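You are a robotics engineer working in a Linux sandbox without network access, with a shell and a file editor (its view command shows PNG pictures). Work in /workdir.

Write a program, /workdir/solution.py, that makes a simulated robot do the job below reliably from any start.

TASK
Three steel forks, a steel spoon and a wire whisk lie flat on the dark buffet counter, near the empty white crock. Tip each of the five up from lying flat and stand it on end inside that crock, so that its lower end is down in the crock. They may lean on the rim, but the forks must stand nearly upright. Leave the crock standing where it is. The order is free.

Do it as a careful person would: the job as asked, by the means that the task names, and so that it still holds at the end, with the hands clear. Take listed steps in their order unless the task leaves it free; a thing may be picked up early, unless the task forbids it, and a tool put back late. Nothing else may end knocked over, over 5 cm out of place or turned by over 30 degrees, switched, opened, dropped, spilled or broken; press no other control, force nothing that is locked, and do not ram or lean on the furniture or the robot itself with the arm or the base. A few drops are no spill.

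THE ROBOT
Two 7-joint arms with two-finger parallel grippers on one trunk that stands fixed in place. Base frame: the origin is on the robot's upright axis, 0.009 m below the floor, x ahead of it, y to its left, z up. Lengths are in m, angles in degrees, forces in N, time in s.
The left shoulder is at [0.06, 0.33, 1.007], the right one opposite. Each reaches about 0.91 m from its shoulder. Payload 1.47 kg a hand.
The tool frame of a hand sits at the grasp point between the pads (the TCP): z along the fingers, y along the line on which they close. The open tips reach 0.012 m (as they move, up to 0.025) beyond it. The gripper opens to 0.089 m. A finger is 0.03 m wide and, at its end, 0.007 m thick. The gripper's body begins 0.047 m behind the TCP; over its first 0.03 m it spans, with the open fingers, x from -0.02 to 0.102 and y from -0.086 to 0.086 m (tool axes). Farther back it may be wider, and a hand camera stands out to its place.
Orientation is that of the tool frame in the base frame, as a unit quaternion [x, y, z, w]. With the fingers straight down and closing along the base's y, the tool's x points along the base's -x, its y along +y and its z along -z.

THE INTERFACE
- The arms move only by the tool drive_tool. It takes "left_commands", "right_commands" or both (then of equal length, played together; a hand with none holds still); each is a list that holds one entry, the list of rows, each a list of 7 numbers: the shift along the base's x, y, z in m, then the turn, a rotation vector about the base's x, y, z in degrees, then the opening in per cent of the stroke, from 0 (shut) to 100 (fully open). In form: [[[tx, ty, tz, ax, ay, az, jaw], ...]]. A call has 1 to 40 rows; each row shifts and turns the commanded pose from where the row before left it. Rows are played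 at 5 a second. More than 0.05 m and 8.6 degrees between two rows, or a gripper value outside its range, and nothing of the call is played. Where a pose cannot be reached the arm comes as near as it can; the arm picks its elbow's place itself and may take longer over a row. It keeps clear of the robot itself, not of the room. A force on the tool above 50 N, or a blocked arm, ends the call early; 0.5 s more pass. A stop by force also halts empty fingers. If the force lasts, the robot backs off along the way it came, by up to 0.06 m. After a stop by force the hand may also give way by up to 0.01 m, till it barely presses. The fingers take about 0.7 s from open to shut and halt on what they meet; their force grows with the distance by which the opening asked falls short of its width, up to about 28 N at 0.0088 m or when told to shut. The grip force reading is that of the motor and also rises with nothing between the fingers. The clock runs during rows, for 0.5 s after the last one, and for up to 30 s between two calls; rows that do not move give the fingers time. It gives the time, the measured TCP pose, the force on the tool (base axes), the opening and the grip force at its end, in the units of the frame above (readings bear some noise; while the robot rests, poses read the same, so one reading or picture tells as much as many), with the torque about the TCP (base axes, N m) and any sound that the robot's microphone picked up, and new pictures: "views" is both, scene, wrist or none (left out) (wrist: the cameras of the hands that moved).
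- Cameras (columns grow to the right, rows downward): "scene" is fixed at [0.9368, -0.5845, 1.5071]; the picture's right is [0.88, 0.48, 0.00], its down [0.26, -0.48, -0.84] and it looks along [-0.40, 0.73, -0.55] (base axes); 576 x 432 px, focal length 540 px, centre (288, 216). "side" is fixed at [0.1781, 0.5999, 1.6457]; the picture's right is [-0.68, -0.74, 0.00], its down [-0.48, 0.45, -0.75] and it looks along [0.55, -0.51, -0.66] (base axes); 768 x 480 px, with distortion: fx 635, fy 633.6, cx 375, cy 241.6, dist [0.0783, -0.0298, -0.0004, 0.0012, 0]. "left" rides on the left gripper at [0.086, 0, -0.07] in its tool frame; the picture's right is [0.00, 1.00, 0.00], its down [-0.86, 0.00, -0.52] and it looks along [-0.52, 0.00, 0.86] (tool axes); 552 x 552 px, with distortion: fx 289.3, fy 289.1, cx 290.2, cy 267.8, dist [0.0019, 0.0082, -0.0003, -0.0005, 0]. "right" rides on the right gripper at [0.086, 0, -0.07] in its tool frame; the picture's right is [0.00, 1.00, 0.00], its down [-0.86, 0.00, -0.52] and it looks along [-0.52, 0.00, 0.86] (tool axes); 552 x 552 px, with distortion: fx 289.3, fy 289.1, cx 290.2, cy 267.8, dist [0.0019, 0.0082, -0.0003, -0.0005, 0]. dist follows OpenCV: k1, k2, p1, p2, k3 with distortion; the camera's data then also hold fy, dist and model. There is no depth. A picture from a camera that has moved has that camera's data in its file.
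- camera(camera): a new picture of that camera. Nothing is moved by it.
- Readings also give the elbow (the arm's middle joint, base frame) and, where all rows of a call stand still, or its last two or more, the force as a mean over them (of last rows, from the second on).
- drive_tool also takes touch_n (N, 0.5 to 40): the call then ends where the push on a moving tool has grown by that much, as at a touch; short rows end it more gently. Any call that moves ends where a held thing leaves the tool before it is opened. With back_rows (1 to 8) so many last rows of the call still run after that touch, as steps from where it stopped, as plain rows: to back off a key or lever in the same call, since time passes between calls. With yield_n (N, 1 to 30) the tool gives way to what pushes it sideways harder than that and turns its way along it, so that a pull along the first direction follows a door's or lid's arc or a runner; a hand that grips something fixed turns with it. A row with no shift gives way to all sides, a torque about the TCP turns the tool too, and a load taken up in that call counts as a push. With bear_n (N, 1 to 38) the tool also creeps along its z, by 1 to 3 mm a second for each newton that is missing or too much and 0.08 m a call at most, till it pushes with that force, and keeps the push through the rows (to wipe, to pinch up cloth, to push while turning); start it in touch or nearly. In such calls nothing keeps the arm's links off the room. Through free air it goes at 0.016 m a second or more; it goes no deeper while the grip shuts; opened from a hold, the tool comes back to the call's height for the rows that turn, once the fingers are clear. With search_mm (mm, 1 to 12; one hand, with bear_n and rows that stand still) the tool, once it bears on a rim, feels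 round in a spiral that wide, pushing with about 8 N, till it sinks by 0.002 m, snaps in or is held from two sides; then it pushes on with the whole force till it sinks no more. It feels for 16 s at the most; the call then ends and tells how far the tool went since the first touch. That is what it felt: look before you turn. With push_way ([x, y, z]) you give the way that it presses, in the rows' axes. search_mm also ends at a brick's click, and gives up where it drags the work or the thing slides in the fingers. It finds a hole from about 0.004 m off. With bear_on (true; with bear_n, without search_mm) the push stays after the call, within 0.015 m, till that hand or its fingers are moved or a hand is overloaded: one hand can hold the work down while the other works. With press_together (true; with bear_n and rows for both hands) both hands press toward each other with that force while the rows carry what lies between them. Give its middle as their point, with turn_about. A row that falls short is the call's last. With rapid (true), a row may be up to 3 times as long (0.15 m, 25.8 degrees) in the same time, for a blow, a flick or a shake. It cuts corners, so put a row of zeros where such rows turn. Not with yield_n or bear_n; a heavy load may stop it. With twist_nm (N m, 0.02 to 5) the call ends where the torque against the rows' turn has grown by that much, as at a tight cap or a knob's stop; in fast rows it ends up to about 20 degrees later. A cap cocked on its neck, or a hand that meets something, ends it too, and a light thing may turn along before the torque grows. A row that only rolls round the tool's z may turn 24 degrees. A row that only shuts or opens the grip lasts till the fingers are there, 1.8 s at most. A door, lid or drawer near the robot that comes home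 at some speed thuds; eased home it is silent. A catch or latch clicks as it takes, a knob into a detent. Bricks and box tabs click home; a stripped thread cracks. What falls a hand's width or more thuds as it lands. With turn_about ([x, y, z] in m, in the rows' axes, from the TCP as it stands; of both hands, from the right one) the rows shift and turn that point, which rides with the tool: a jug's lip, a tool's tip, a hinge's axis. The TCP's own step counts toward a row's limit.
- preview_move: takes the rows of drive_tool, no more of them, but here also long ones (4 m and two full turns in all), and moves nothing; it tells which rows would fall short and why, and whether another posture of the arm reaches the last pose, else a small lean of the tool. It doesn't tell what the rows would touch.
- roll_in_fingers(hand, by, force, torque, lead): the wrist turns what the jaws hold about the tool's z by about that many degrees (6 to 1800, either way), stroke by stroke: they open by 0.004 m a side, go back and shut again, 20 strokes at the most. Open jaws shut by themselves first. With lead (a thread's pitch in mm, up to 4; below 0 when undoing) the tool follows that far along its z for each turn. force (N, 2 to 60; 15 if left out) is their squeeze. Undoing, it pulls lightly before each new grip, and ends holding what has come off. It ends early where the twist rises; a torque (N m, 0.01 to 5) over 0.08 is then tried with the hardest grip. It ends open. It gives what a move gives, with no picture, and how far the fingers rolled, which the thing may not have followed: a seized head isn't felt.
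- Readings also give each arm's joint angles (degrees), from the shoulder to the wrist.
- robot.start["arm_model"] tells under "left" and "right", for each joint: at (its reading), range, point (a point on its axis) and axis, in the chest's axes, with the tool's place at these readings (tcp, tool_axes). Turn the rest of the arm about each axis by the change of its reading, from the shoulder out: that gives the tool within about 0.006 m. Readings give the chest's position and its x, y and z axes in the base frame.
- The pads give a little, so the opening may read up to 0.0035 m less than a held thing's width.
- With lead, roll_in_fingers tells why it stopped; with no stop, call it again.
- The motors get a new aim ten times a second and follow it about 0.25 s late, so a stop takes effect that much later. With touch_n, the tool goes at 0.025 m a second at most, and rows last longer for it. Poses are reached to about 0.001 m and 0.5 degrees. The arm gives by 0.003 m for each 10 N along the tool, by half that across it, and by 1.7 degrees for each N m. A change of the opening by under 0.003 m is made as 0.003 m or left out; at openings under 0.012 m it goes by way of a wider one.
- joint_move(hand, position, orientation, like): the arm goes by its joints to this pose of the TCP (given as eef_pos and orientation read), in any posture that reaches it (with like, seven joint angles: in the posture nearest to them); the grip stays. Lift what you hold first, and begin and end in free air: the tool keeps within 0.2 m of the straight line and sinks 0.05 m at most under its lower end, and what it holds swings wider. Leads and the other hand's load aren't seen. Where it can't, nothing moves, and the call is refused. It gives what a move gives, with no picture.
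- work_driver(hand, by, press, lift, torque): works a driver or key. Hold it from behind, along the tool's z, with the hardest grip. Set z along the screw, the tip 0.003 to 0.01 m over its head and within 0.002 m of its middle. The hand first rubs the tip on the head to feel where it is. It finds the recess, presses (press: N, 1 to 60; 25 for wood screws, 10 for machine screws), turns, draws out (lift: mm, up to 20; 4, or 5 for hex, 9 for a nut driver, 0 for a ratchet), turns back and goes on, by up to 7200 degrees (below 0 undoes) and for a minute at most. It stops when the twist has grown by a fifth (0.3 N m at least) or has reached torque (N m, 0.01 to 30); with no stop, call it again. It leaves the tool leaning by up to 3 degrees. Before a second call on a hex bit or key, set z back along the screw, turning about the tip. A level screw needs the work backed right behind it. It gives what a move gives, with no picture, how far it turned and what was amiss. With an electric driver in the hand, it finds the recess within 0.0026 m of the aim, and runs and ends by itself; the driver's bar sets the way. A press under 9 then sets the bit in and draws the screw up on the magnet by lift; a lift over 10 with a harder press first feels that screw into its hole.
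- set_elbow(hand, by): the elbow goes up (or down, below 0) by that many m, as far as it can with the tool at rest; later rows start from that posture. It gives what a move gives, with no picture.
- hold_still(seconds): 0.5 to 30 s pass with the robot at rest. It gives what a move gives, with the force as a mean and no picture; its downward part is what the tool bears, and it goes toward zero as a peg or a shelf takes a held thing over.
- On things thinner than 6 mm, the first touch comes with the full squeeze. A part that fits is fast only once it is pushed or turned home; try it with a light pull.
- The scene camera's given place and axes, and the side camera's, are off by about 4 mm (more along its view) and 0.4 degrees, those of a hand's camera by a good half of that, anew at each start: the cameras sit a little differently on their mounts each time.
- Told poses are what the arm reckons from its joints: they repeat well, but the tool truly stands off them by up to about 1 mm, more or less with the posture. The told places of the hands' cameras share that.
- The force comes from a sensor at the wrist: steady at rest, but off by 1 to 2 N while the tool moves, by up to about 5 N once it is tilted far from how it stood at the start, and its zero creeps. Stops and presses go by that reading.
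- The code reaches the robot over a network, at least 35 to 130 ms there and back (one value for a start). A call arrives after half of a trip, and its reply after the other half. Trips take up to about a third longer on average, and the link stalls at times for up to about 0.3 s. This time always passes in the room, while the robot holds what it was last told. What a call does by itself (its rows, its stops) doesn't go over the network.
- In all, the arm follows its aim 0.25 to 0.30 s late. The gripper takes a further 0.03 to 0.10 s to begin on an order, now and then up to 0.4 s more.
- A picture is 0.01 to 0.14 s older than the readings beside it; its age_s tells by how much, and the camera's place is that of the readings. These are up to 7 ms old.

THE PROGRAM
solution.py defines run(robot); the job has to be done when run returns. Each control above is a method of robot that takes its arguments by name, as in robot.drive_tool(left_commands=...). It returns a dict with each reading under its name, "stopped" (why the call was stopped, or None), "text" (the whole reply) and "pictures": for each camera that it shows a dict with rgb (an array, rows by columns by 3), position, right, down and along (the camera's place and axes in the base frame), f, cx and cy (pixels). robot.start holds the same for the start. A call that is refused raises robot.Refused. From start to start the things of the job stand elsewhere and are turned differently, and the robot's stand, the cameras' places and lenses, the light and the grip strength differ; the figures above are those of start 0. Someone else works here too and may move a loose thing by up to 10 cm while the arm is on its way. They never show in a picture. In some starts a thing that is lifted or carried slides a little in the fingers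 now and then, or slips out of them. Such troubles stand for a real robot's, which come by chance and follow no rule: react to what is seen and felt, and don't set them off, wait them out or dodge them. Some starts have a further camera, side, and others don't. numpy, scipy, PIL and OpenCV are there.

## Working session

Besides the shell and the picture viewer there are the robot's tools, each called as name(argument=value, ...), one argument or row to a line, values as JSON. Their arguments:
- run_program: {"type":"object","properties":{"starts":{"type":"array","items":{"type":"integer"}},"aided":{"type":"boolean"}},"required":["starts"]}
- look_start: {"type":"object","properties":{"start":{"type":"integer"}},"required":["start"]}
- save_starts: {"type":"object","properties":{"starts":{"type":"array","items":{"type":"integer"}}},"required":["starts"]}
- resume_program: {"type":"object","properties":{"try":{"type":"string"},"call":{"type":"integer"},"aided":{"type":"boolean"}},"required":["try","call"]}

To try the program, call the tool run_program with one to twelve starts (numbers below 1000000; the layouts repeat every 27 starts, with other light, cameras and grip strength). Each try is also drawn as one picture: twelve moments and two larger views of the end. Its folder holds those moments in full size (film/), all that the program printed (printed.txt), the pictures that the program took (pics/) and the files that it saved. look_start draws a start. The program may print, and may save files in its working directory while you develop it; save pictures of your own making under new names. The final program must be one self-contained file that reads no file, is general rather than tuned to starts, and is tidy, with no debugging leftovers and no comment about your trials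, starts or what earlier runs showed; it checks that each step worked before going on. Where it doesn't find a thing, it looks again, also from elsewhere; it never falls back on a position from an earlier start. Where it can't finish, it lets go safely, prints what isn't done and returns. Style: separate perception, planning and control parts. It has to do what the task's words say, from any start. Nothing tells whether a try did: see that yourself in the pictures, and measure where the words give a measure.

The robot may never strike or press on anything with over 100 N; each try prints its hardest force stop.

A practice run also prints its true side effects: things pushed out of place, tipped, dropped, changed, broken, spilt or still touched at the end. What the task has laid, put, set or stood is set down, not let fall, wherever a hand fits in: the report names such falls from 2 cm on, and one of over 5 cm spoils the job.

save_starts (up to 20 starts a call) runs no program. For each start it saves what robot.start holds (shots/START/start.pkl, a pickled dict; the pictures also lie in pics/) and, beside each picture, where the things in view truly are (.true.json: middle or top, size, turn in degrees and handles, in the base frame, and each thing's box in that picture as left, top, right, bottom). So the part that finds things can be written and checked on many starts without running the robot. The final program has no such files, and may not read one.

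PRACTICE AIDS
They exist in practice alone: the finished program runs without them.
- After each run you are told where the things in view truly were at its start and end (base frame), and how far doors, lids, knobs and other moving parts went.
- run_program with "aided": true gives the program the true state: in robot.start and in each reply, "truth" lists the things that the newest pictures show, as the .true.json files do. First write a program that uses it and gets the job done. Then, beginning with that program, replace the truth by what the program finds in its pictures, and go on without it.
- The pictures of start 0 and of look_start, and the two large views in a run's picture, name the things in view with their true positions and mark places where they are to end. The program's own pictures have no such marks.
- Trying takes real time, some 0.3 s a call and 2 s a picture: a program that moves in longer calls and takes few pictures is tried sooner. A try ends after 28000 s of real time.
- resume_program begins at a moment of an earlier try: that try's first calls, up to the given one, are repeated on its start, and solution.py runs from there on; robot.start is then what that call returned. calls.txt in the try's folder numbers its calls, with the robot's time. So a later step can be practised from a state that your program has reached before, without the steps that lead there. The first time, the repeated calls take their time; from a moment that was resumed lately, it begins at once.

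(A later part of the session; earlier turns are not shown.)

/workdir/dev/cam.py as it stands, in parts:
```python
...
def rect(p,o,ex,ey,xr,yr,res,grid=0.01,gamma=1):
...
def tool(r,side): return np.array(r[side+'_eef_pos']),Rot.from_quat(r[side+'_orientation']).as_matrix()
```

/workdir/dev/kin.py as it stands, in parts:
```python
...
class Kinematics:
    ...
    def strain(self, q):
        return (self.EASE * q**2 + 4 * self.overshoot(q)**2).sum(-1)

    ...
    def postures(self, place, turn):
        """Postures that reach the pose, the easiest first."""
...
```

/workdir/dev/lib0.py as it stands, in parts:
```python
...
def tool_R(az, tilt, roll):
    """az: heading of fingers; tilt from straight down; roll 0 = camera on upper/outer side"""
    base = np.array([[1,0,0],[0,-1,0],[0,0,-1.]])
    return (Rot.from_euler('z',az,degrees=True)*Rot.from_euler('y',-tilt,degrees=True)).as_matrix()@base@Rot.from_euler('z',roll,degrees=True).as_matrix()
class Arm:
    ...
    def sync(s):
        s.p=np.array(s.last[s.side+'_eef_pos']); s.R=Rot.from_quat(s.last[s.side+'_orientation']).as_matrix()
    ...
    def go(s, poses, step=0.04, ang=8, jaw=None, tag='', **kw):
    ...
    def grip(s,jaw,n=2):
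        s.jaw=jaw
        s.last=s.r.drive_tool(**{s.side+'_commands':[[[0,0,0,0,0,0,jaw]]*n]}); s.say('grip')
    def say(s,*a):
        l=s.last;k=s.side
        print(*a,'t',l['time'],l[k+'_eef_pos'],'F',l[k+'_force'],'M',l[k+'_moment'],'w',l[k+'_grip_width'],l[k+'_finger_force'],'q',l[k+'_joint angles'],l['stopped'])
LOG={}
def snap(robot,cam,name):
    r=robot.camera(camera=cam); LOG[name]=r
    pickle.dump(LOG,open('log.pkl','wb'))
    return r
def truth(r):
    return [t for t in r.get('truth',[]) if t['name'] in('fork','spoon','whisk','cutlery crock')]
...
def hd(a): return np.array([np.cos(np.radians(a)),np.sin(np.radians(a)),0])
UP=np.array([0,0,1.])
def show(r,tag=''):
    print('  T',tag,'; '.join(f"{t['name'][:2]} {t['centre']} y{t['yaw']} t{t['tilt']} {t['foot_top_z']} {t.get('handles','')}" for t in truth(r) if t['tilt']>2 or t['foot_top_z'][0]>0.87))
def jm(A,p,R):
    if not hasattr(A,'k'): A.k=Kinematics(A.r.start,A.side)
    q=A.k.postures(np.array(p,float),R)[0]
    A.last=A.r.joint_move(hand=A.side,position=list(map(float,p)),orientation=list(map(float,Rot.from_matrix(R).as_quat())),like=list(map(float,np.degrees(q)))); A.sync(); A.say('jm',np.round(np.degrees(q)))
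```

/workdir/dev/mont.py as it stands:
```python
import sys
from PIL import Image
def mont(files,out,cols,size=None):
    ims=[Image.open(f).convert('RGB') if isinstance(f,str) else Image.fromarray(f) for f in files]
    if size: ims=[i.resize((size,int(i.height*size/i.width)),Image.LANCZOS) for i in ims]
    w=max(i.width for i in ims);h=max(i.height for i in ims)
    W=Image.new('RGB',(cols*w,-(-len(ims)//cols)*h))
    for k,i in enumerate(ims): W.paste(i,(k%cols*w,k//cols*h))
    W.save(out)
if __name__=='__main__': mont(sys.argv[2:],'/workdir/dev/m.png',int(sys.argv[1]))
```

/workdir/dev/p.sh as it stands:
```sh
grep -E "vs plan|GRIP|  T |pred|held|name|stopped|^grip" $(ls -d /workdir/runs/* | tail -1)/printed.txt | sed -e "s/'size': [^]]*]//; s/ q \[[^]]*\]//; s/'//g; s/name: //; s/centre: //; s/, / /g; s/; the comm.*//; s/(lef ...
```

run_program(
  starts=[19],
  aided=true,
)

```text
start 19: the program crashed; ended at 46 s after 25 calls; force stops 0; side effects: none; picture: runs/008_start19/film.png
truly, at the start (base frame, m): fork middle [0.585, 0.119, 0.857], turned 6.0 degrees; fork middle [0.578, 0.188, 0.857], turned 6.0 degrees; fork middle [0.566, 0.297, 0.857], turned 2.0 degrees; spoon middle [0.682, -0.001, 0.857], turned -16.0 degrees; cutlery crock middle [0.757, 0.206, 0.918], turned 6.0 degrees; whisk middle [0.611, 0.362, 0.876], turned 6.0 degrees; serving tongs middle [0.584, -0.258, 0.893], turned -80.0 degrees; bread loaf middle [0.675, -0.166, 0.914], turned -81.0 degrees
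truly, at the end (base frame, m): fork middle [0.585, 0.119, 0.857], turned 6.0 degrees; fork middle [0.578, 0.188, 0.857], turned 6.0 degrees; fork middle [0.566, 0.297, 0.857], turned 2.0 degrees; spoon middle [0.596, 0.025, 0.857], turned -21.0 degrees; cutlery crock middle [0.757, 0.206, 0.918], turned 6.0 degrees; whisk middle [0.771, 0.246, 0.994], turned 68.0 degrees; cereal cabinet drawer middle [0.73, 0.232, 0.71], slid to 0.0 (shut 0.0, open 0.4); bread loaf middle [0.675, -0.166, 0.914], turned -81.0 degrees; granola dispenser knob middle [0.904, 0.191, 1.05], turned to -0.0 degrees (shut 0.0, open 360.0); cereal-side toaster lever middle [0.918, -0.139, 0.973], slid to -0.0 (shut 0.0, open 0.076); cereal-side toaster cancel button middle [0.796, -0.121, 0.888], slid to -0.0 (shut 0.0, open 0.002); cereal-side toaster browning dial middle [0.798, -0.181, 0.888], turned to 100.0 degrees (shut 0.0, open 250.0); oat rings dispenser knob middle [0.885, 0.38, 1.05], turned to -0.0 degrees (shut 0.0, open 360.0); serving tongs middle [0.584, -0.258, 0.893], turned -80.0 degrees; cereal-side toaster middle [0.935, -0.137, 0.945], turned -84.0 degrees; bread board middle [0.634, -0.258, 0.864], turned -80.0 degrees
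truly, parts that move: cereal-side toaster lever slides from 0 (shut) to 76 (open) mm: -0 at the start, -0 to -0 on the way, -0 at the end; cereal-side toaster cancel button slides from 0 (shut) to 2 (open) mm: -0 at the start, -0 to -0 on the way, -0 at the end; cereal-side toaster browning dial turns from 0 (shut) to 250 (open) degrees: 100 at the start, 100 to 100 on the way, 100 at the end; granola dispenser knob turns from 0 (shut) to 360 (open) degrees: -0 at the start, -0 to -0 on the way, -0 at the end; granola dispenser lid turns from 0 (shut) to 88 (open) degrees: -0 at the start, -0 to -0 on the way, -0 at the end; oat rings dispenser knob turns from 0 (shut) to 360 (open) degrees: -0 at the start, -0 to -0 on the way, -0 at the end; corn flakes dispenser knob turns from 0 (shut) to 360 (open) degrees: -0 at the start, -0 to -0 on the way, -0 at the end; milk jug lid turns from 0 (shut) to 85 (open) degrees: -0 at the start, -0 to -0 on the way, -0 at the end
[0.85, 1.149] [[0.784, 0.218, 0.92]]
 err [-0.0003 -0.0005 -0.0007] 0.4 t 32.4 [0.7298, 0.2356, 1.0426] F [-3.9, 3.1, -1.6] M [-0.15, -0.34, -0.34] w 0.0616 0.1 q [41.9, 30.7, -47.4, 120.4, -21.7, -47.5, 40.5] None
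 err [-0.0001  0.0004  0.0004] 0.3 t 33.6 [0.6805, 0.2448, 1.123] F [-3.6, 3.2, -2.0] M [-0.16, -0.4, -0.36] w 0.0616 0.0 q [53.3, 8.3, -53.9, 130.1, -21.2, -35.7, 27.7] None
  T out wh [0.771, 0.246, 0.994] y68.0 t88 [0.847, 1.141] [[0.774, 0.218, 0.918]]
 err [ 0.0012 -0.0006  0.0003] 0.2 t 36.4 [0.6063, 0.0205, 0.9473] F [-2.8, 2.2, -1.3] M [-0.26, -0.43, -0.15] w 0.0616 0.1 q [46.6, 25.9, -8.8, 92.5, 145.3, -23.7, -128.5] None
 err [-0.0004  0.0007 -0.0003] 0.4 t 37.5 [0.6135, 0.0192, 0.9273] F [-3.0, 1.9, -1.8] M [-0.27, -0.49, -0.09] w 0.0616 0.0 q [46.1, 28.3, -8.8, 92.3, 144.5, -21.4, -127.0] None
 err [ 0.0012 -0.      0.0071] 0.7 t 38.5 [0.6151, 0.0185, 0.8887] F [-3.1, 2.2, 7.4] M [-0.1, -0.55, -0.09] w 0.0312 0.5 q [55.2, 32.1, -19.0, 96.2, 141.3, -14.4, -118.8] None
touch err [0.0015 0.0002 0.0155] 0.4 t 39.6 [0.6154, 0.0187, 0.8891] F [-2.1, 1.8, -0.4] M [-0.23, -0.51, -0.12] w 0.0308 0.1 q [53.4, 32.1, -16.9, 95.5, 140.8, -15.6, -119.1] stopped in row 2 (left hand): the force on the tool changed by as much as was asked; the commanded pose now lies on the row's line, as far along as the tool got
GRIP t 41.8 [0.6148, 0.0182, 0.8886] F [-2.8, 1.9, -1.7] M [-0.25, -0.47, -0.1] w 0.0 22.4 q [52.9, 31.8, -16.3, 95.8, 140.5, -15.3, -119.5] None
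 err [ 0.0002  0.0006 -0.0001] 0.3 t 43.0 [0.615, 0.0188, 0.9085] F [-2.5, 2.1, -1.6] M [-0.27, -0.41, -0.16] w 0.0 23.1 q [48.1, 29.8, -10.5, 94.0, 140.4, -19.1, -121.4] None
 err [ 0.0014 -0.0375 -0.0706] 90.5 t 46.1 [0.6202, 0.1861, 0.9597] F [-2.6, 1.9, -1.4] M [-0.24, -0.41, -0.17] w 0.0 22.7 q [-35.3, 32.3, 76.0, 115.6, 89.9, -43.1, -175.6] None
Traceback (most recent call last):
  File "solution.py", line 164, in run
    L.go([(f0+(f1-f0)*i/8-Rs[i]@foot,Rs[i]) for i in range(1,9)])
    ~~~~^^^^^^^^^^^^^^^^^^^^^^^^^^^^^^^^^^^^^^^^^^^^^^^^^^^^^^^^^
  File "solution.py", line 95, in go
    if not s.last['stopped'] and np.linalg.norm(s.p-q)>0.03: raise RuntimeError('short')
                                                             ^^^^^^^^^^^^^^^^^^^^^^^^^^^
RuntimeError: short
```

```bash
cd /workdir; sh dev/p.sh
```

```text
grip t 10.2 [0.6453 0.3655 0.8788] F [0.1 0.1 0.1] M [-0.02 0.01 0.01] w 0.041 27.9 None
  T wg 
held t 15.5 [0.6459 0.3658 0.9193] F [-0.1 0.0 -0.7] M [0.0 -0.07 -0.01] w 0.041 27.7 None
[{whisk [0.611 0.363 0.916]  yaw: 6.0 tilt: 1 foot_top_z: [0.887 0.945] handles: [[0.532 0.353 0.902]]}]
  T hov wh [0.778 0.219 1.159] y17.0 t81 [1.011 1.308] [[0.776 0.211 1.079]]
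  pred centre [0.78205667 0.21709707 1.15426247]
down err [-0.0008 -0.0003  0.0043] 0.4 t 28.5 [0.7877 0.2251 1.0304] F [-3.2 3.3 -1.5] M [-0.2 -0.43 -0.38] w 0.0391 22.8 stopped in row 13 
  vs plan [-0.00081753 -0.00027176 -0.00368738]
  T in wh [0.785 0.224 1.001] y19.0 t80 [0.852 1.149] [[0.783 0.214 0.92]]
grip t 30.6 [0.7877 0.2252 1.0304] F [-3.5 3.4 -1.9] M [-0.17 -0.37 -0.39] w 0.0619 0.0 None
  T rel wh [0.788 0.232 0.999] y30.0 t80 [0.85 1.149] [[0.784 0.218 0.92]]
  T out wh [0.771 0.246 0.994] y68.0 t88 [0.847 1.141] [[0.774 0.218 0.918]]
touch err [0.0015 0.0002 0.0155] 0.4 t 39.6 [0.6154 0.0187 0.8891] F [-2.1 1.8 -0.4] M [-0.23 -0.51 -0.12] w 0.0308 0.1 stopped in row 2 
GRIP t 41.8 [0.6148 0.0182 0.8886] F [-2.8 1.9 -1.7] M [-0.25 -0.47 -0.1] w 0.0 22.4 None
    if not s.last[stopped] and np.linalg.norm(s.p-q)>0.03: raise RuntimeError(short)
```

```bash
cd /workdir; python3 - <<'E'
import sys,glob; sys.path.insert(0,'dev')
from mont import mont
f=sorted(glob.glob('runs/008_start19/film/*')); print(f)
mont(sorted(glob.glob('runs/008_start19/pics/*.png'))[4:]+f[7:11],'dev/m.png',4,450)
E
```

```text
['runs/008_start19/film/00_0s.png', 'runs/008_start19/film/01_6s.png', 'runs/008_start19/film/02_6s.png', 'runs/008_start19/film/03_12s.png', 'runs/008_start19/film/04_20s.png', 'runs/008_start19/film/05_25s.png', 'runs/008_start19/film/06_25s.png', 'runs/008_start19/film/07_31s.png', 'runs/008_start19/film/08_36s.png', 'runs/008_start19/film/09_42s.png', 'runs/008_start19/film/10_42s.png', 'runs/008_start19/film/11_46s.png']
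```

View /workdir/dev/m.png

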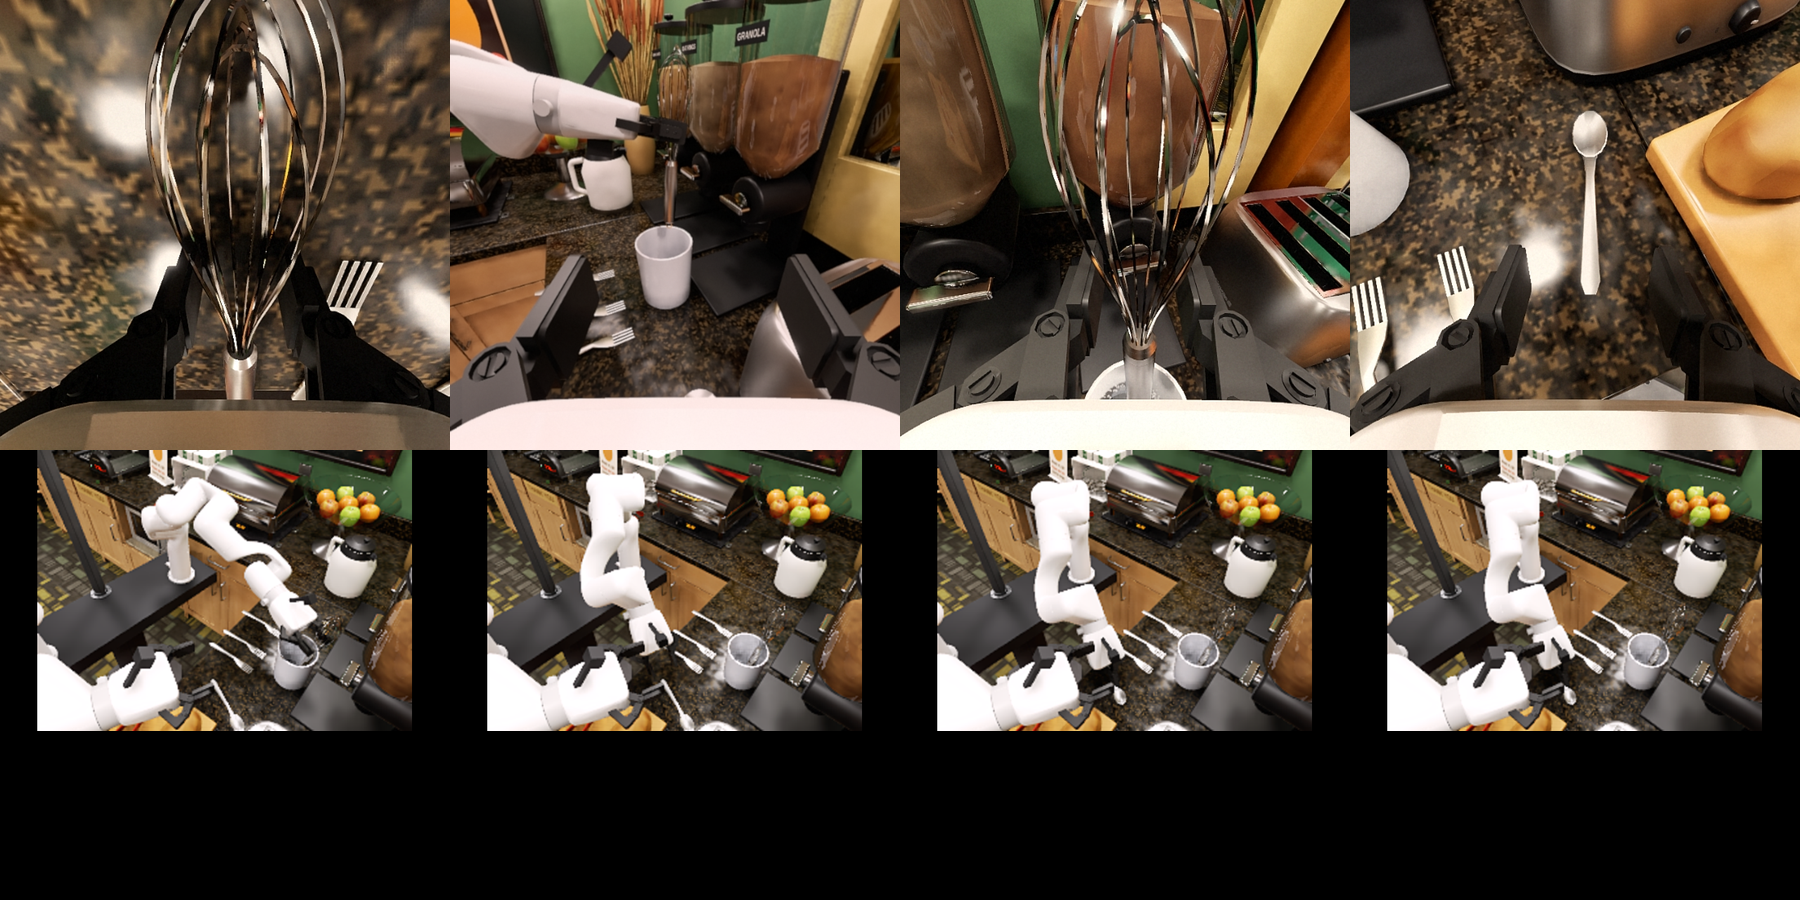

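```bash
cd /workdir; cat > dev/e5.py <<'E'
def run(robot):
    T=truth(snap(robot,'right','r0'))+truth(snap(robot,'scene','s0')); T=list({tuple(t['centre']):t for t in T}.values()); L=Arm(robot,'left')
    crock=[t for t in T if t['name']=='cutlery crock'][0]; z0=crock['foot_top_z'][0]; C=np.array([*crock['centre'][:2],z0])
    forks=sorted([t for t in T if t['name']=='fork'],key=lambda t:t['centre'][1])
    S=[t for t in T if t['name']=='spoon'][0]
    az0=np.degrees(np.arctan2(C[1]-0.33,C[0]-0.06))
    def close(jaw):
        L.last=robot.drive_tool(left_commands=[[[0,0,0,0,0,0,jaw]]*3+[[0,0,0,0,0,0,0]]*3],bear_n=2.0); L.jaw=0; L.sync(); L.say('GRIP')
    def place(k,foot,ax,F,out,lean,R0,opening):
        Rp=Rot.from_rotvec(np.cross(UP,out)*lean,degrees=True).as_matrix()@R0
        tp=F-Rp@foot; hov=tp+UP*0.155
        L.go([(hov-out*0.01,Rp)]); show(snap(robot,'right',f'hov{k}'),'hov'); print('  pred centre',L.p+L.R@(foot+ax))
        snap(robot,'left',f'hovl{k}'); LOG[f'pose{k}']=(L.p,L.R)
        L.go([(tp+UP*0.1-out*0.01,Rp),(tp+UP*0.012,Rp)],step=0.015)
        L.go([(tp-UP*0.008,Rp)],step=0.001,touch_n=1.0,tag='down'); print('  vs plan',L.p-tp)
        show(L.last,'in')
        L.grip(28,5); show(L.last,'rel')
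        L.go([(L.p-L.R[:,2]*0.06,Rp)],step=0.01); L.go([(L.p+UP*0.08-hd(az0)*0.05,Rp)]); show(L.last,'out')
    for k,(f,slot,rad) in enumerate(zip([S]+forks,(-25,150,-90,-155),(0.025,0.028,0.028,0.028))):
        jm(L,np.array(f['centre'])-hd(f['yaw'])*0.08+UP*0.15,tool_R(f['yaw'],45,0))
        for it in range(2):
            yaw=f['yaw']; a=hd(yaw); c=np.array([*f['centre'][:2],z0]); al=45; hl=f['size'][0]/2
            R=tool_R(yaw,al,0); g=c-a*(hl-0.018)
            tcp=g-R@np.array([-0.015,0,0.024])
            L.go([(tcp+UP*0.03,R)],jaw=35)
            if it==0: f=min([t for t in truth(snap(robot,'left',f'pre{k}')) if t['name']==f['name'] and t['tilt']<10],key=lambda t:np.linalg.norm(np.array(t['centre'])-f['centre']))
        L.go([(tcp+UP*0.004,R)],jaw=35)
        L.go([(tcp-UP*0.004,R)],step=0.001,touch_n=1.5,tag='touch'); close(35)
        pg,Rg=L.p.copy(),L.R.copy()
        foot=Rg.T@(c+a*hl+UP*0.009-pg); ax=Rg.T@(-a*hl-UP*0.003)
        L.go([(L.p+UP*0.025,R)],step=0.01)
        az=az0+15
        f0=L.p+L.R@foot; f1=np.array([*(C-hd(az0)*0.11)[:2],f0[2]])
        Rs=[tool_R(yaw+(az-yaw)*i/3,45,180*i/3) for i in range(4)]
        for i in (1,2,3): jm(L,f0+(f1-f0)*i/3-Rs[i]@foot,Rs[i])
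        L.go([(L.p+UP*0.15,L.R)])
        out=hd(az0+slot)
        place(k,foot,ax,C+out*rad+UP*0.006,out,5,Rs[-1],30)
    jm(L,C-hd(az0)*0.2+UP*0.3,tool_R(az0,45,0))
    L.go([(C-hd(az0)*0.09+UP*0.3,tool_R(az0,40,0))],jaw=100); show(snap(robot,'left','top'),'top')
    show(robot.hold_still(seconds=30),'top2'); snap(robot,'right','end')
E
python3 - <<'E'
s=open('dev/lib0.py').read()
s=s.replace("q=A.k.postures(np.array(p,float),R)[0]","q=A.k.postures(np.array(p,float),R); q=q[np.argmin(A.k.strain(q)+0.3*((q-np.radians(A.last[A.side+'_joint angles']))**2).sum(1))]")
open('dev/lib0.py','w').write(s)
E
cat dev/kin.py dev/lib0.py dev/e5.py > solution.py; grep -n "33.6" runs/008_start19/calls.txt
```

```text
17:17 33.6 s drive_tool
```

resume_program(
  try="008_start19",
  call=17,
  aided=true,
)

```text
start 19: the program crashed; ended at 81 s after 32 calls; force stops 0; side effects: crock fork6 is still touched; picture: runs/009_start19/film.png
truly, at the start (base frame, m): fork middle [0.585, 0.119, 0.857], turned 6.0 degrees; fork middle [0.578, 0.188, 0.857], turned 6.0 degrees; fork middle [0.566, 0.297, 0.857], turned 2.0 degrees; spoon middle [0.682, -0.001, 0.857], turned -16.0 degrees; cutlery crock middle [0.757, 0.206, 0.918], turned 6.0 degrees; whisk middle [0.611, 0.362, 0.876], turned 6.0 degrees; serving tongs middle [0.584, -0.258, 0.893], turned -80.0 degrees; bread loaf middle [0.675, -0.166, 0.914], turned -81.0 degrees
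truly, at the end (base frame, m): fork middle [0.595, 0.206, 0.9], turned -34.0 degrees; crock top [0.757, 0.206, 0.856], turned 6.0 degrees; fork middle [0.578, 0.188, 0.857], turned 6.0 degrees; fork middle [0.566, 0.297, 0.857], turned 2.0 degrees; spoon middle [0.794, 0.189, 0.938], turned 174.0 degrees; cutlery crock middle [0.757, 0.206, 0.918], turned 6.0 degrees; whisk middle [0.756, 0.251, 0.992], turned 89.0 degrees; bread loaf middle [0.675, -0.166, 0.914], turned -81.0 degrees; cereal cabinet drawer middle [0.73, 0.232, 0.71], slid to 0.0 (shut 0.0, open 0.4); cereal-side toaster lever middle [0.918, -0.139, 0.973], slid to -0.0 (shut 0.0, open 0.076); cereal-side toaster cancel button middle [0.796, -0.121, 0.888], slid to -0.0 (shut 0.0, open 0.002); cereal-side toaster browning dial middle [0.798, -0.181, 0.888], turned to 100.0 degrees (shut 0.0, open 250.0); serving tongs middle [0.584, -0.258, 0.893], turned -80.0 degrees; cereal-side toaster middle [0.935, -0.137, 0.945], turned -84.0 degrees; bread board middle [0.634, -0.258, 0.864], turned -80.0 degrees; bread loaf middle [0.692, -0.341, 0.914], turned -81.0 degrees
truly, parts that move: cereal-side toaster lever slides from 0 (shut) to 76 (open) mm: -0 at the start, -0 to -0 on the way, -0 at the end; cereal-side toaster cancel button slides from 0 (shut) to 2 (open) mm: -0 at the start, -0 to -0 on the way, -0 at the end; cereal-side toaster browning dial turns from 0 (shut) to 250 (open) degrees: 100 at the start, 100 to 100 on the way, 100 at the end; granola dispenser knob turns from 0 (shut) to 360 (open) degrees: -0 at the start, -0 to -0 on the way, -0 at the end; granola dispenser lid turns from 0 (shut) to 88 (open) degrees: -0 at the start, -0 to -0 on the way, -0 at the end; oat rings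 dispenser knob turns from 0 (shut) to 360 (open) degrees: -0 at the start, -0 to -0 on the way, -0 at the end; corn flakes dispenser knob turns from 0 (shut) to 360 (open) degrees: -0 at the start, -0 to -0 on the way, -0 at the end; milk jug lid turns from 0 (shut) to 85 (open) degrees: -0 at the start, -0 to -0 on the way, -0 at the end
21] w 0.0251 0.0 q [34.2, 6.6, 15.0, 115.2, 122.1, -45.0, -87.3] None
 err [ 0.0005 -0.001  -0.0001] 0.1 t 70.8 [0.5125, 0.1103, 0.9075] F [-2.1, 1.9, -1.4] M [-0.18, -0.36, -0.21] w 0.0312 0.1 q [44.2, 15.2, 6.0, 126.8, 100.8, -37.9, -58.2] None
 err [-0.0003 -0.0001 -0.0003] 0.1 t 71.8 [0.5117, 0.1112, 0.9073] F [-1.9, 1.8, -1.7] M [-0.18, -0.36, -0.21] w 0.0312 0.1 q [44.3, 15.0, 5.9, 127.3, 100.5, -37.8, -57.8] None
 err [-0.0008  0.0002  0.0005] 0.5 t 72.7 [0.5112, 0.1115, 0.8821] F [-2.0, 1.9, -1.6] M [-0.18, -0.37, -0.22] w 0.0312 0.0 q [45.6, 18.1, 5.0, 130.3, 92.5, -37.9, -47.3] None
touch err [0.0007 0.0006 0.0046] 0.4 t 74.7 [0.5127, 0.1119, 0.8782] F [-1.9, 2.0, -1.2] M [-0.19, -0.39, -0.23] w 0.0312 0.4 q [45.6, 18.4, 4.7, 131.0, 90.6, -37.4, -45.6] stopped in row 7 (left hand): the force on the tool changed by as much as was asked; the commanded pose now lies on the row's line, as far along as the tool got
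GRIP t 77.1 [0.5131, 0.1121, 0.8784] F [-1.9, 2.9, 1.4] M [-0.14, -0.32, -0.21] w 0.016 27.7 q [45.5, 18.5, 4.7, 130.9, 90.8, -37.5, -45.7] None
 err [ 0.0003 -0.0007 -0.0008] 0.4 t 78.3 [0.5134, 0.1114, 0.9026] F [-2.0, 2.0, -2.1] M [-0.2, -0.35, -0.23] w 0.016 27.8 q [44.0, 15.6, 5.9, 127.2, 100.0, -37.4, -57.4] None
jm [  32.    1.    1.  138.   96.  -27. -126.] t 80.7 [0.5326, 0.2313, 0.9353] F [-2.4, 1.6, -1.8] M [-0.15, -0.38, -0.18] w 0.016 28.4 q [28.2, 1.4, 5.2, 138.1, 95.5, -26.7, -126.5] None
Traceback (most recent call last):
  File "solution.py", line 153, in run
    for i in (1,2,3): jm(L,f0+(f1-f0)*i/3-Rs[i]@foot,Rs[i])
                      ~~^^^^^^^^^^^^^^^^^^^^^^^^^^^^^^^^^^^
  File "solution.py", line 118, in jm
    A.last=A.r.joint_move(hand=A.side,position=list(map(float,p)),orientation=list(map(float,Rot.from_matrix(R).as_quat())),like=list(map(float,np.degrees(q)))); A.sync(); A.say('jm',np.round(np.degrees(q)))
           ~~~~~~~~~~~~~~^^^^^^^^^^^^^^^^^^^^^^^^^^^^^^^^^^^^^^^^^^^^^^^^^^^^^^^^^^^^^^^^^^^^^^^^^^^^^^^^^^^^^^^^^^^^^^^^^^^^^^^^^^^^^^^^^^^^^^^^^^^^^^^^^^^^^^^
Refused: it found no way there; nothing moved
```

```bash
cd /workdir; sh dev/p.sh | grep -v "^touch\|^grip" | sed 's/ F \[.*w / w /'
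```

```text
GRIP t 42.9 [0.6147 0.0189 0.8787] w 0.0163 27.9 None
  T hov sp [0.779 0.193 1.095] y143.0 t88 [1.012 1.178] ; wh [0.771 0.246 0.994] y68.0 t88 [0.847 1.141] [[0.774 0.218 0.918]]
  pred centre [0.77860353 0.19307082 1.09293678]
down err [-0.0001 -0.0001  0.006 ] 0.4 t 60.9 [0.7686 0.1819 1.0074] w 16 
  vs plan [-0.00012095 -0.00014799 -0.00199788]
  T in sp [0.787 0.187 0.939] y141.0 t87 [0.855 1.022] ; wh [0.771 0.246 0.994] y68.0 t88 [0.847 1.141] [[0.774 0.218 0.918]]
  T rel sp [0.794 0.189 0.938] y174.0 t82 [0.855 1.021] ; wh [0.756 0.251 0.992] y89.0 t94 [0.844 1.139] [[0.767 0.22 0.917]]
  T out sp [0.794 0.189 0.938] y174.0 t82 [0.855 1.021] ; wh [0.756 0.251 0.992] y89.0 t94 [0.844 1.139] [[0.767 0.22 0.917]]
GRIP t 77.1 [0.5131 0.1121 0.8784] w 0.016 27.7 None
```

```bash
cd /workdir/dev; python3 -c "
from cam import *; from mont import mont
L=pickle.load(open('../runs/009_start19/log.pkl','rb'))
p,R=L['pose0']
e=R@np.array([.7071,0,.7071]); n=R@np.array([.7071,0,-.7071])
a=rect(L['hov0']['pictures']['right'],p+R@np.array([-0.015,0,0.024]),-n,-e,(-0.08,0.04),(-0.17,0.05),0.0004,gamma=0.6)
mont([L['hovl0']['pictures']['left']['rgb'],L['pre1']['pictures']['left']['rgb'],a],'m.png',3)
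"
```

```text
(no output)
```

View /workdir/dev/m.png

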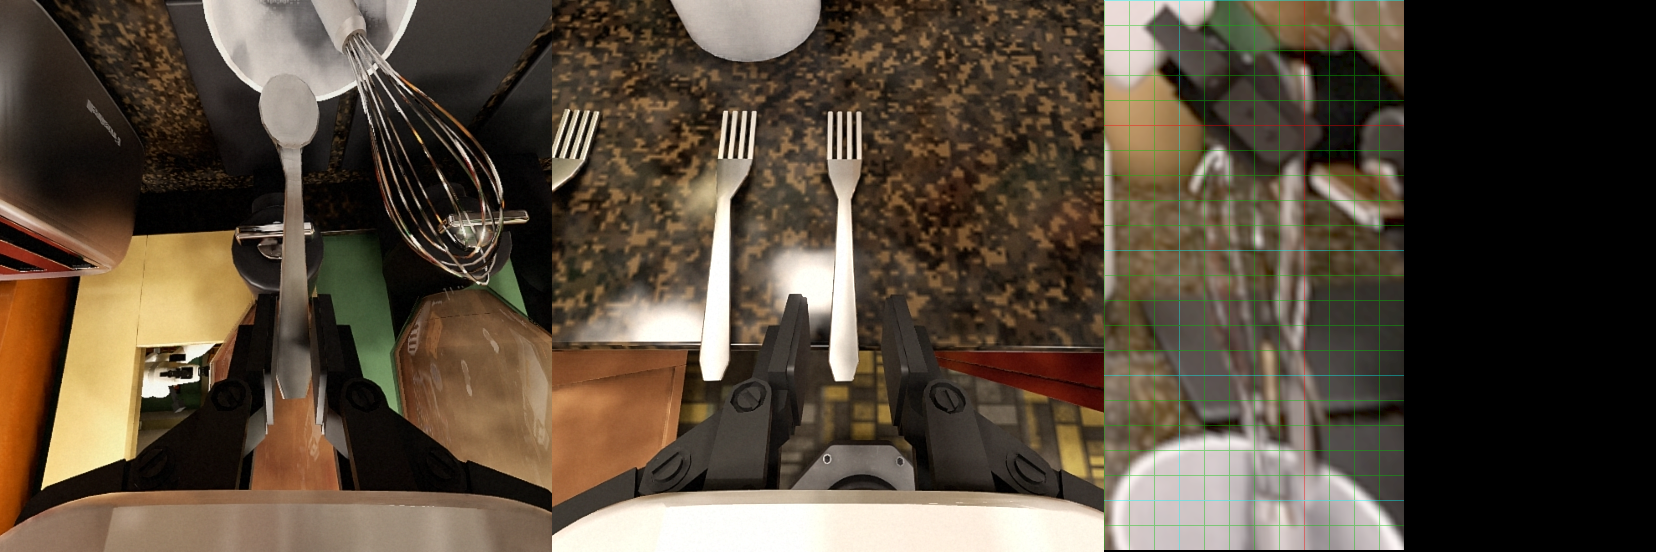

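```bash
cd /workdir; mkdir -p src; cat > src/a_head.py <<'E'
"""Stands three forks, a spoon and a whisk on end in the cutlery crock.

One arm finds the things with its hand camera, takes each by the end nearest to it, tips it up
just over the counter and lowers it into the crock until it feels the bottom. The spoon and the
whisk lean on the far rim. The forks go in last, with their feet close to the near wall, which
keeps them nearly upright. Lengths are in m and angles in degrees, joint angles in radians.
"""
import itertools
from dataclasses import dataclass, replace

import cv2
import numpy as np
from scipy import ndimage
from scipy.spatial.transform import Rotation as Rot

# ======================================================================================
# Geometry and the shapes of the things
# ======================================================================================

UP = np.array([0.0, 0.0, 1.0])
CROCK_RADIUS, CROCK_BORE, CROCK_HEIGHT, CROCK_FLOOR = 0.0535, 0.049, 0.135, 0.006


def unit(v):
    return v / np.linalg.norm(v, axis=-1, keepdims=True)


def level(heading):
    """The level unit vector(s) of that heading."""
    a = np.radians(heading)
    return np.stack([np.cos(a), np.sin(a), np.zeros_like(a)], -1)


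def heading_of(v):
    return np.degrees(np.arctan2(v[..., 1], v[..., 0]))


def wrap(angle):
    return (angle + 180) % 360 - 180


def spin(axis, angle):
    return Rot.from_rotvec(np.multiply.outer(angle, axis), degrees=True).as_matrix()


def tool_turn(heading, tilt, roll=0.0):
    """Tool axes with the fingers tilted up from straight down; at roll 0 the camera is on top."""
    return spin(UP, heading) @ spin([0, 1, 0], -tilt) @ np.diag([1.0, -1, -1]) @ spin(UP, roll)


@dataclass
class Pose:
    place: np.ndarray
    turn: np.ndarray

    def __call__(self, points):
        return np.asarray(points) @ self.turn.T + self.place

    def __matmul__(self, other):
        return Pose(self(other.place), self.turn @ other.turn)

    def inverse(self):
        return Pose(-self.place @ self.turn, self.turn.T)

    def moved(self, shift):
        return Pose(self.place + shift, self.turn)

    def twist_to(self, other):
        return Rot.from_matrix(other.turn @ self.turn.T).as_rotvec(degrees=True)


E
cat > src/b_see.py <<'E'
# ======================================================================================
# Perception
# ======================================================================================

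class View:
    """One picture with its camera. Steel and white glaze are bright in its darkest colour."""

    def __init__(self, picture, tool=None, opening=None):
        self.origin = np.array(picture["position"], float)
        self.axes = np.array([picture[k] for k in ("right", "down", "along")], float)
        self.focal = np.array([picture["f"], picture.get("fy", picture["f"])])
        self.centre = np.array([picture["cx"], picture["cy"]]) - 0.5
        self.dist = picture.get("dist", np.zeros(5))
        rgb = picture["rgb"].astype(np.float32)
        darkest = rgb.min(2)
        white = rgb[darkest >= np.percentile(darkest, 95)].mean(0)
        self.shine = (rgb / white).min(2)
        self.clear = np.ones(darkest.shape, np.uint8)
        if tool is not None:
            self.hide_gripper(tool, opening)
        self.blurred = {}

    def project(self, points):
        local = (points - self.origin) @ self.axes.T
        x, y = np.clip(np.moveaxis(local[..., :2] / np.maximum(local[..., 2:], 1e-4), -1, 0), -1.3, 1.3)
        k1, k2, p1, p2, k3 = self.dist
        r = x * x + y * y
        gain = 1 + r * (k1 + r * (k2 + r * k3))
        bent = [x * gain + 2 * p1 * x * y + p2 * (r + 2 * x * x),
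                y * gain + 2 * p2 * x * y + p1 * (r + 2 * y * y)]
        return np.stack(bent, -1) * self.focal + self.centre

    def hide(self, points):
        """Leaves the outline round these points out of all later readings."""
        cv2.fillConvexPoly(self.clear, cv2.convexHull(self.project(points).round().astype(np.int32)), 0)
        self.blurred = {}

    def hide_gripper(self, tool, opening):
        pad = opening / 2 - 0.003
        tip = 0.029 - 1.6 * opening ** 2
        finger = [(pad, tip), (pad + 0.013, tip), (pad + 0.02, tip - 0.02), (pad + 0.02, -0.03), (pad, -0.03)]
        knuckle = [(pad, tip - 0.04), (pad + 0.025, tip - 0.04), (0.068 + pad / 2, -0.052), (pad, -0.06)]
        for side, part in itertools.product((-1, 1), (finger, knuckle)):
            self.hide(tool([(x, side * y, z) for x in (-0.019, 0.019) for y, z in part]))
        self.clear[int(self.project(tool([0.022, 0, -0.034]))[1]):] = 0

    def read(self, image, pixels):
        """The image's values at these pixels; NaN outside it."""
        flat = pixels.reshape(-1, 2)
        grid = np.pad(flat, ((0, -len(flat) % 1024), (0, 0))).astype(np.float32).reshape(-1, 1024, 2)
        values = cv2.remap(image, grid, None, cv2.INTER_LINEAR, borderValue=np.nan)
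        return values.ravel()[:len(flat)].reshape(pixels.shape[:-1])

    def brightness(self, points, blur=0.7):
        """The shine at these places in the room; NaN where they are not seen."""
        if blur not in self.blurred:
            self.blurred[blur] = np.where(self.clear, cv2.GaussianBlur(self.shine, (0, 0), blur), np.nan)
        return self.read(self.blurred[blur], self.project(points))


def climb(score, guess, spread, rounds=10, count=160):
    """Cross-entropy search for the parameters of highest score; gives them and their score."""
    random = np.random.default_rng(0)
    best = mean = np.array(guess, float)
    cover = np.diag(np.square(spread))
    for _ in range(rounds):
        trials = np.vstack([best, random.multivariate_normal(mean, cover, count)])
        scores = score(trials)
        elite = trials[np.argsort(-scores)[:count // 8]]
        best, mean, cover = elite[0], elite.mean(0), 0.25 * cover + 0.75 * np.cov(elite.T)
    return best, scores.max()


def crock_contrast(view, bases, gap, count):
    """For each place of the crock's base: how well its white outline shows in the view."""
    away = heading_of(bases - view.origin)[:, None]
    spread = np.linalg.norm((bases - view.origin)[:, :2], axis=1)[:, None]
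    flank = 90 + np.degrees(np.arcsin(np.minimum(1, CROCK_RADIUS / spread)))
    share = np.concatenate([np.linspace(-1, 1, 2 * count), np.ones(count), -np.ones(count)])
    height = np.concatenate([np.ones(2 * count), np.tile(np.linspace(0.2, 0.9, count), 2)])
    outward = level(away + flank * share)
    points = bases[:, None] + CROCK_RADIUS * outward + CROCK_HEIGHT * height[:, None] * UP
    rim = slice(0, 2 * count)
    outward[:, rim] = unit(np.cross(points[:, rim] - view.origin, np.cross(UP, outward[:, rim])))
    step = view.brightness(points - gap * outward) - view.brightness(points + gap * outward)
    return np.nan_to_num(np.tanh(step / 0.4)).mean(1)


def find_crock(views):
    """Searches the space before the robot; gives the middle of the crock's base, or None."""
    bases = np.mgrid[0.4:1.1:0.01, -0.9:0.9:0.01, 0.76:0.95:0.015].reshape(3, -1).T
    ring = np.vstack([0.03 * level(np.arange(0, 360, 60)) + z * UP for z in (0.03, 0.07, 0.11)])
    bases = bases[sum(v.brightness(bases + 0.07 * UP, 2.0) > 0.4 for v in views) >= 2]
    if not len(bases):
        return None

    def shown(bases, gap):
        return np.array([crock_contrast(v, bases, gap, 5) * (v.brightness(bases[:, None] + ring) > 0.35).mean(1)
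                         for v in views])

    guess = bases[np.argmax(shown(bases, 0.012).sum(0))]
    base, _ = climb(lambda b: shown(b, 0.008).sum(0), guess, [0.008] * 3)
    return base if np.sort(shown(base[None], 0.012)[:, 0])[-2] > 0.3 else None


def fit_crock(views, base, reach=0.01, rise=1e-6):
    """Refines the crock's place within about that reach and rise; gives it and how well it shows."""
    for gap, spread in ((max(reach / 3, 0.005), [reach, reach, rise]), (0.0015, [0.003, 0.003, rise / 2])):
        base, score = climb(lambda b: sum(crock_contrast(v, b, gap, 15) for v in views), base, spread)
    return base, score / len(views)


E
cat > dev/ev1.py <<'E'
import pickle,json,glob,time,sys
exec(open('src/a_head.py').read()+open('src/b_see.py').read())
def views_of(d,names):
    V=[]
    for n in names:
        if n in('left','right'): V.append(View(d['pictures'][n],Pose(np.array(d[n+'_eef_pos']),Rot.from_quat(d[n+'_orientation']).as_matrix()),d[n+'_grip_width']))
        else: V.append(View(d['pictures'][n]))
    return V
for s in range(40):
    d=pickle.load(open(f'shots/{s}/start.pkl','rb'))
    T=[t for f in glob.glob(f'shots/{s}/pics/*.true.json') for t in json.load(open(f))['things'] if t['name']=='cutlery crock'][0]
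    c=np.array([*T['centre'][:2],T['foot_top_z'][0]])
    o=f'{s} '
    for names in (['scene','left','right'],['scene','left','right','side']):
        V=views_of(d,names); t=time.time(); b=find_crock(V)
        o+=f"{None if b is None else np.round((b-c)*1000).astype(int)} "
    print(o,[round(float(crock_contrast(v,c[None],0.012,5)[0]),2) for v in V],round(time.time()-t,1))
E
python3 dev/ev1.py
```

```text
0 [-4  2 -9] [-3 -3 -9]  [0.87, 0.43, 0.19, 0.94] 0.6
1 [-1  0 -6] [ 2  0 -2]  [0.93, 0.63, 0.29, 0.9] 0.4
2 [  7  -3 -15] [2 2 9]  [0.91, 0.44, 0.24, 0.58] 0.6
3 [-6  3  2] [-3  4  0]  [0.9, 0.72, 0.34, 0.57] 0.6
4 [-2  7  4] [0 1 6]  [0.36, 0.0, 0.61, 0.55] 0.5
5 None [-5 -7  9]  [0.89, 0.29, 0.24, 0.53] 0.5
6 [ 12  -4 -15] [ 1  3 -4]  [0.93, 0.34, 0.24, 0.9] 0.4
7 [-5 -4  2] [-4 -3  2]  [0.44, 0.82, 0.0, 0.6] 0.5
8 [ 0 -3  6] [-2 -1  7]  [0.48, 0.2, 0.96, 0.88] 0.4
9 [3 2 5] [-3  2  8]  [0.56, 0.77, 0.0, 0.9] 0.5
10 [ 5  0 -2] [ 4 -2 -1]  [0.48, 0.82, 0.49, 0.76] 0.5
11 [ 3  4 -4] [2 2 9]  [0.83, 0.43, 0.0, 0.79] 0.4
12 [ 1 -4 -6] [-3 -5  3]  [0.91, 0.48, 0.34, 0.89] 0.5
13 [-8  0 12] [-5  5  5]  [0.86, 0.39, 0.29, 0.93] 0.5
14 [-4  4  1] [-6  5  2]  [0.91, 0.19, 0.94, 0.49] 0.3
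15 [-2  4 -5] [-1 -2  8]  [0.6, 0.57, 0.0, 0.56] 0.4
16 [-6 -1 -4] [-3 -2 11]  [0.53, 0.68, 0.0, 0.81] 0.6
17 [ 7 -2  3] [2 1 5]  [0.87, 0.58, 0.0, 0.91] 0.3
18 [-6  2 -6] [-4  1 -1]  [0.93, 0.48, 0.0, 0.93] 0.4
19 [ 5 -2  3] [ 5 -3  4]  [0.69, 0.97, 0.0, 0.93] 0.4
20 [-9  3 -3] [-4  2  3]  [0.88, 0.48, 0.0, 0.68] 0.3
21 [5 3 3] [3 2 3]  [0.77, 0.53, 0.0, 0.78] 0.5
22 None [-4  2  6]  [0.64, 0.34, 0.24, 0.46] 0.6
23 [-6 -2 -3] [-3  5  4]  [0.52, 0.67, 0.0, 0.53] 0.6
24 [-7  4 -8] [-4  3  7]  [0.72, 0.39, 0.15, 0.9] 0.4
25 [-4  0  2] [-4  0  2]  [0.6, 0.58, 0.0, 0.94] 1.0
26 [-4 -1  6] [-3 -1  6]  [0.6, 0.97, 0.19, 0.79] 0.5
27 [ -8   0 -33] [-5  2  9]  [0.44, 0.39, 0.19, 0.58] 0.6
28 [ -4  -1 -30] [-5 -2  5]  [0.95, 0.53, 0.39, 0.93] 0.4
29 [  6   3 -11] [ 1 -3  0]  [0.91, 0.58, 0.19, 0.55] 0.5
30 [-1 -1 -7] [ 4 -4 -3]  [0.87, 0.73, 0.29, 0.93] 0.5
31 [ 2  0 -3] [ 0  4 -2]  [0.91, 0.0, 0.75, 0.8] 0.5
32 [ 9  1 -7] [1 2 2]  [0.7, 0.54, 0.73, 0.61] 0.5
33 [-3 -2 -3] [ 0 -2 -4]  [0.72, 0.58, 0.24, 0.81] 0.5
34 [1 4 0] [ 1  4 -2]  [0.89, 0.48, 0.0, 0.91] 0.4
35 [ 6 -1 -1] [-2  4  4]  [0.94, 0.29, 0.89, 0.54] 0.4
36 [ 2  2 -3] [-1  2 12]  [0.65, 0.57, 0.0, 0.65] 0.6
37 [0 0 0] [0 1 0]  [0.54, 0.96, 0.58, 0.92] 0.4
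38 [  6   6 -15] [ 4  1 -2]  [0.8, 0.58, 0.0, 0.91] 0.3
39 [-1 -6  7] [-2 -6  8]  [0.47, 0.73, 0.29, 0.82] 0.6
```

```bash
cd /workdir; cat > dev/e6.py <<'E'
def run(robot):
    T=truth(robot.start); A={s:Arm(robot,s) for s in('left','right')}
    crock=[t for t in T if t['name']=='cutlery crock'][0]; z0=crock['foot_top_z'][0]; C=np.array([*crock['centre'][:2],z0])
    LOG['start']=robot.start
    def look(H,name):
        r=robot.drive_tool(**{H.side+'_commands':[[[0,0,0,0,0,0,H.jaw]]]},views='wrist'); r['side']=H.side; LOG[name]=r; H.last=r; return r
    for s,y in(('left',0.3),('right',-0.3)):
        try: jm(A[s],(0.45,y,1.27),tool_R(-y*40,45,0)); look(A[s],'high_'+s)
        except robot.Refused as e: print('REFUSED',s,e)
    H=A['left' if C[1]>0 else 'right']; az=np.degrees(np.arctan2(C[1],C[0]))
    for i,(v,tilt) in enumerate(((0.2,35),(0,48),(-0.18,35))):
        try: jm(H,C-hd(az)*0.27+hd(az+90)*v+UP*0.22,tool_R(az-10,tilt,0)); look(H,f'sv{i}')
        except (robot.Refused,IndexError) as e: print('REFUSED sv',i,e)
    things=sorted([t for t in T if t is not crock],key=lambda t:np.dot(t['centre'],hd(az+90)))
    for k,f in enumerate(things):
        c=np.array([*f['centre'][:2],z0]); yaw=f['yaw']
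        if np.dot(hd(yaw),c-H.k.shoulder)<0: yaw=(yaw+360)%360-180
        a=hd(yaw); hl=f['size'][0]/2
        try:
            if f['name']=='whisk':
                H.jaw=100
                jm(H,c-a*0.11+UP*0.12,tool_R(yaw,30,0)); H.grip(100); look(H,f'whigh')
                jm(H,c-a*0.02+UP*0.075,tool_R(yaw,15,0)); H.grip(70); look(H,f'wlow')
            else:
                R=tool_R(yaw,45,0); tcp=c-a*(hl-0.018)-R@np.array([-0.015,0,0.024])
                jm(H,tcp+UP*0.09,R); H.go([(tcp+UP*0.025,R)],jaw=45); look(H,f'low{k}')
        except (robot.Refused,IndexError,RuntimeError) as e: print('REFUSED',f['name'],e)
    pickle.dump(LOG,open('log.pkl','wb'))
    print('\n'*3000)
E
cat dev/kin.py dev/lib0.py dev/e6.py > solution.py
```

```text
(no output)
```

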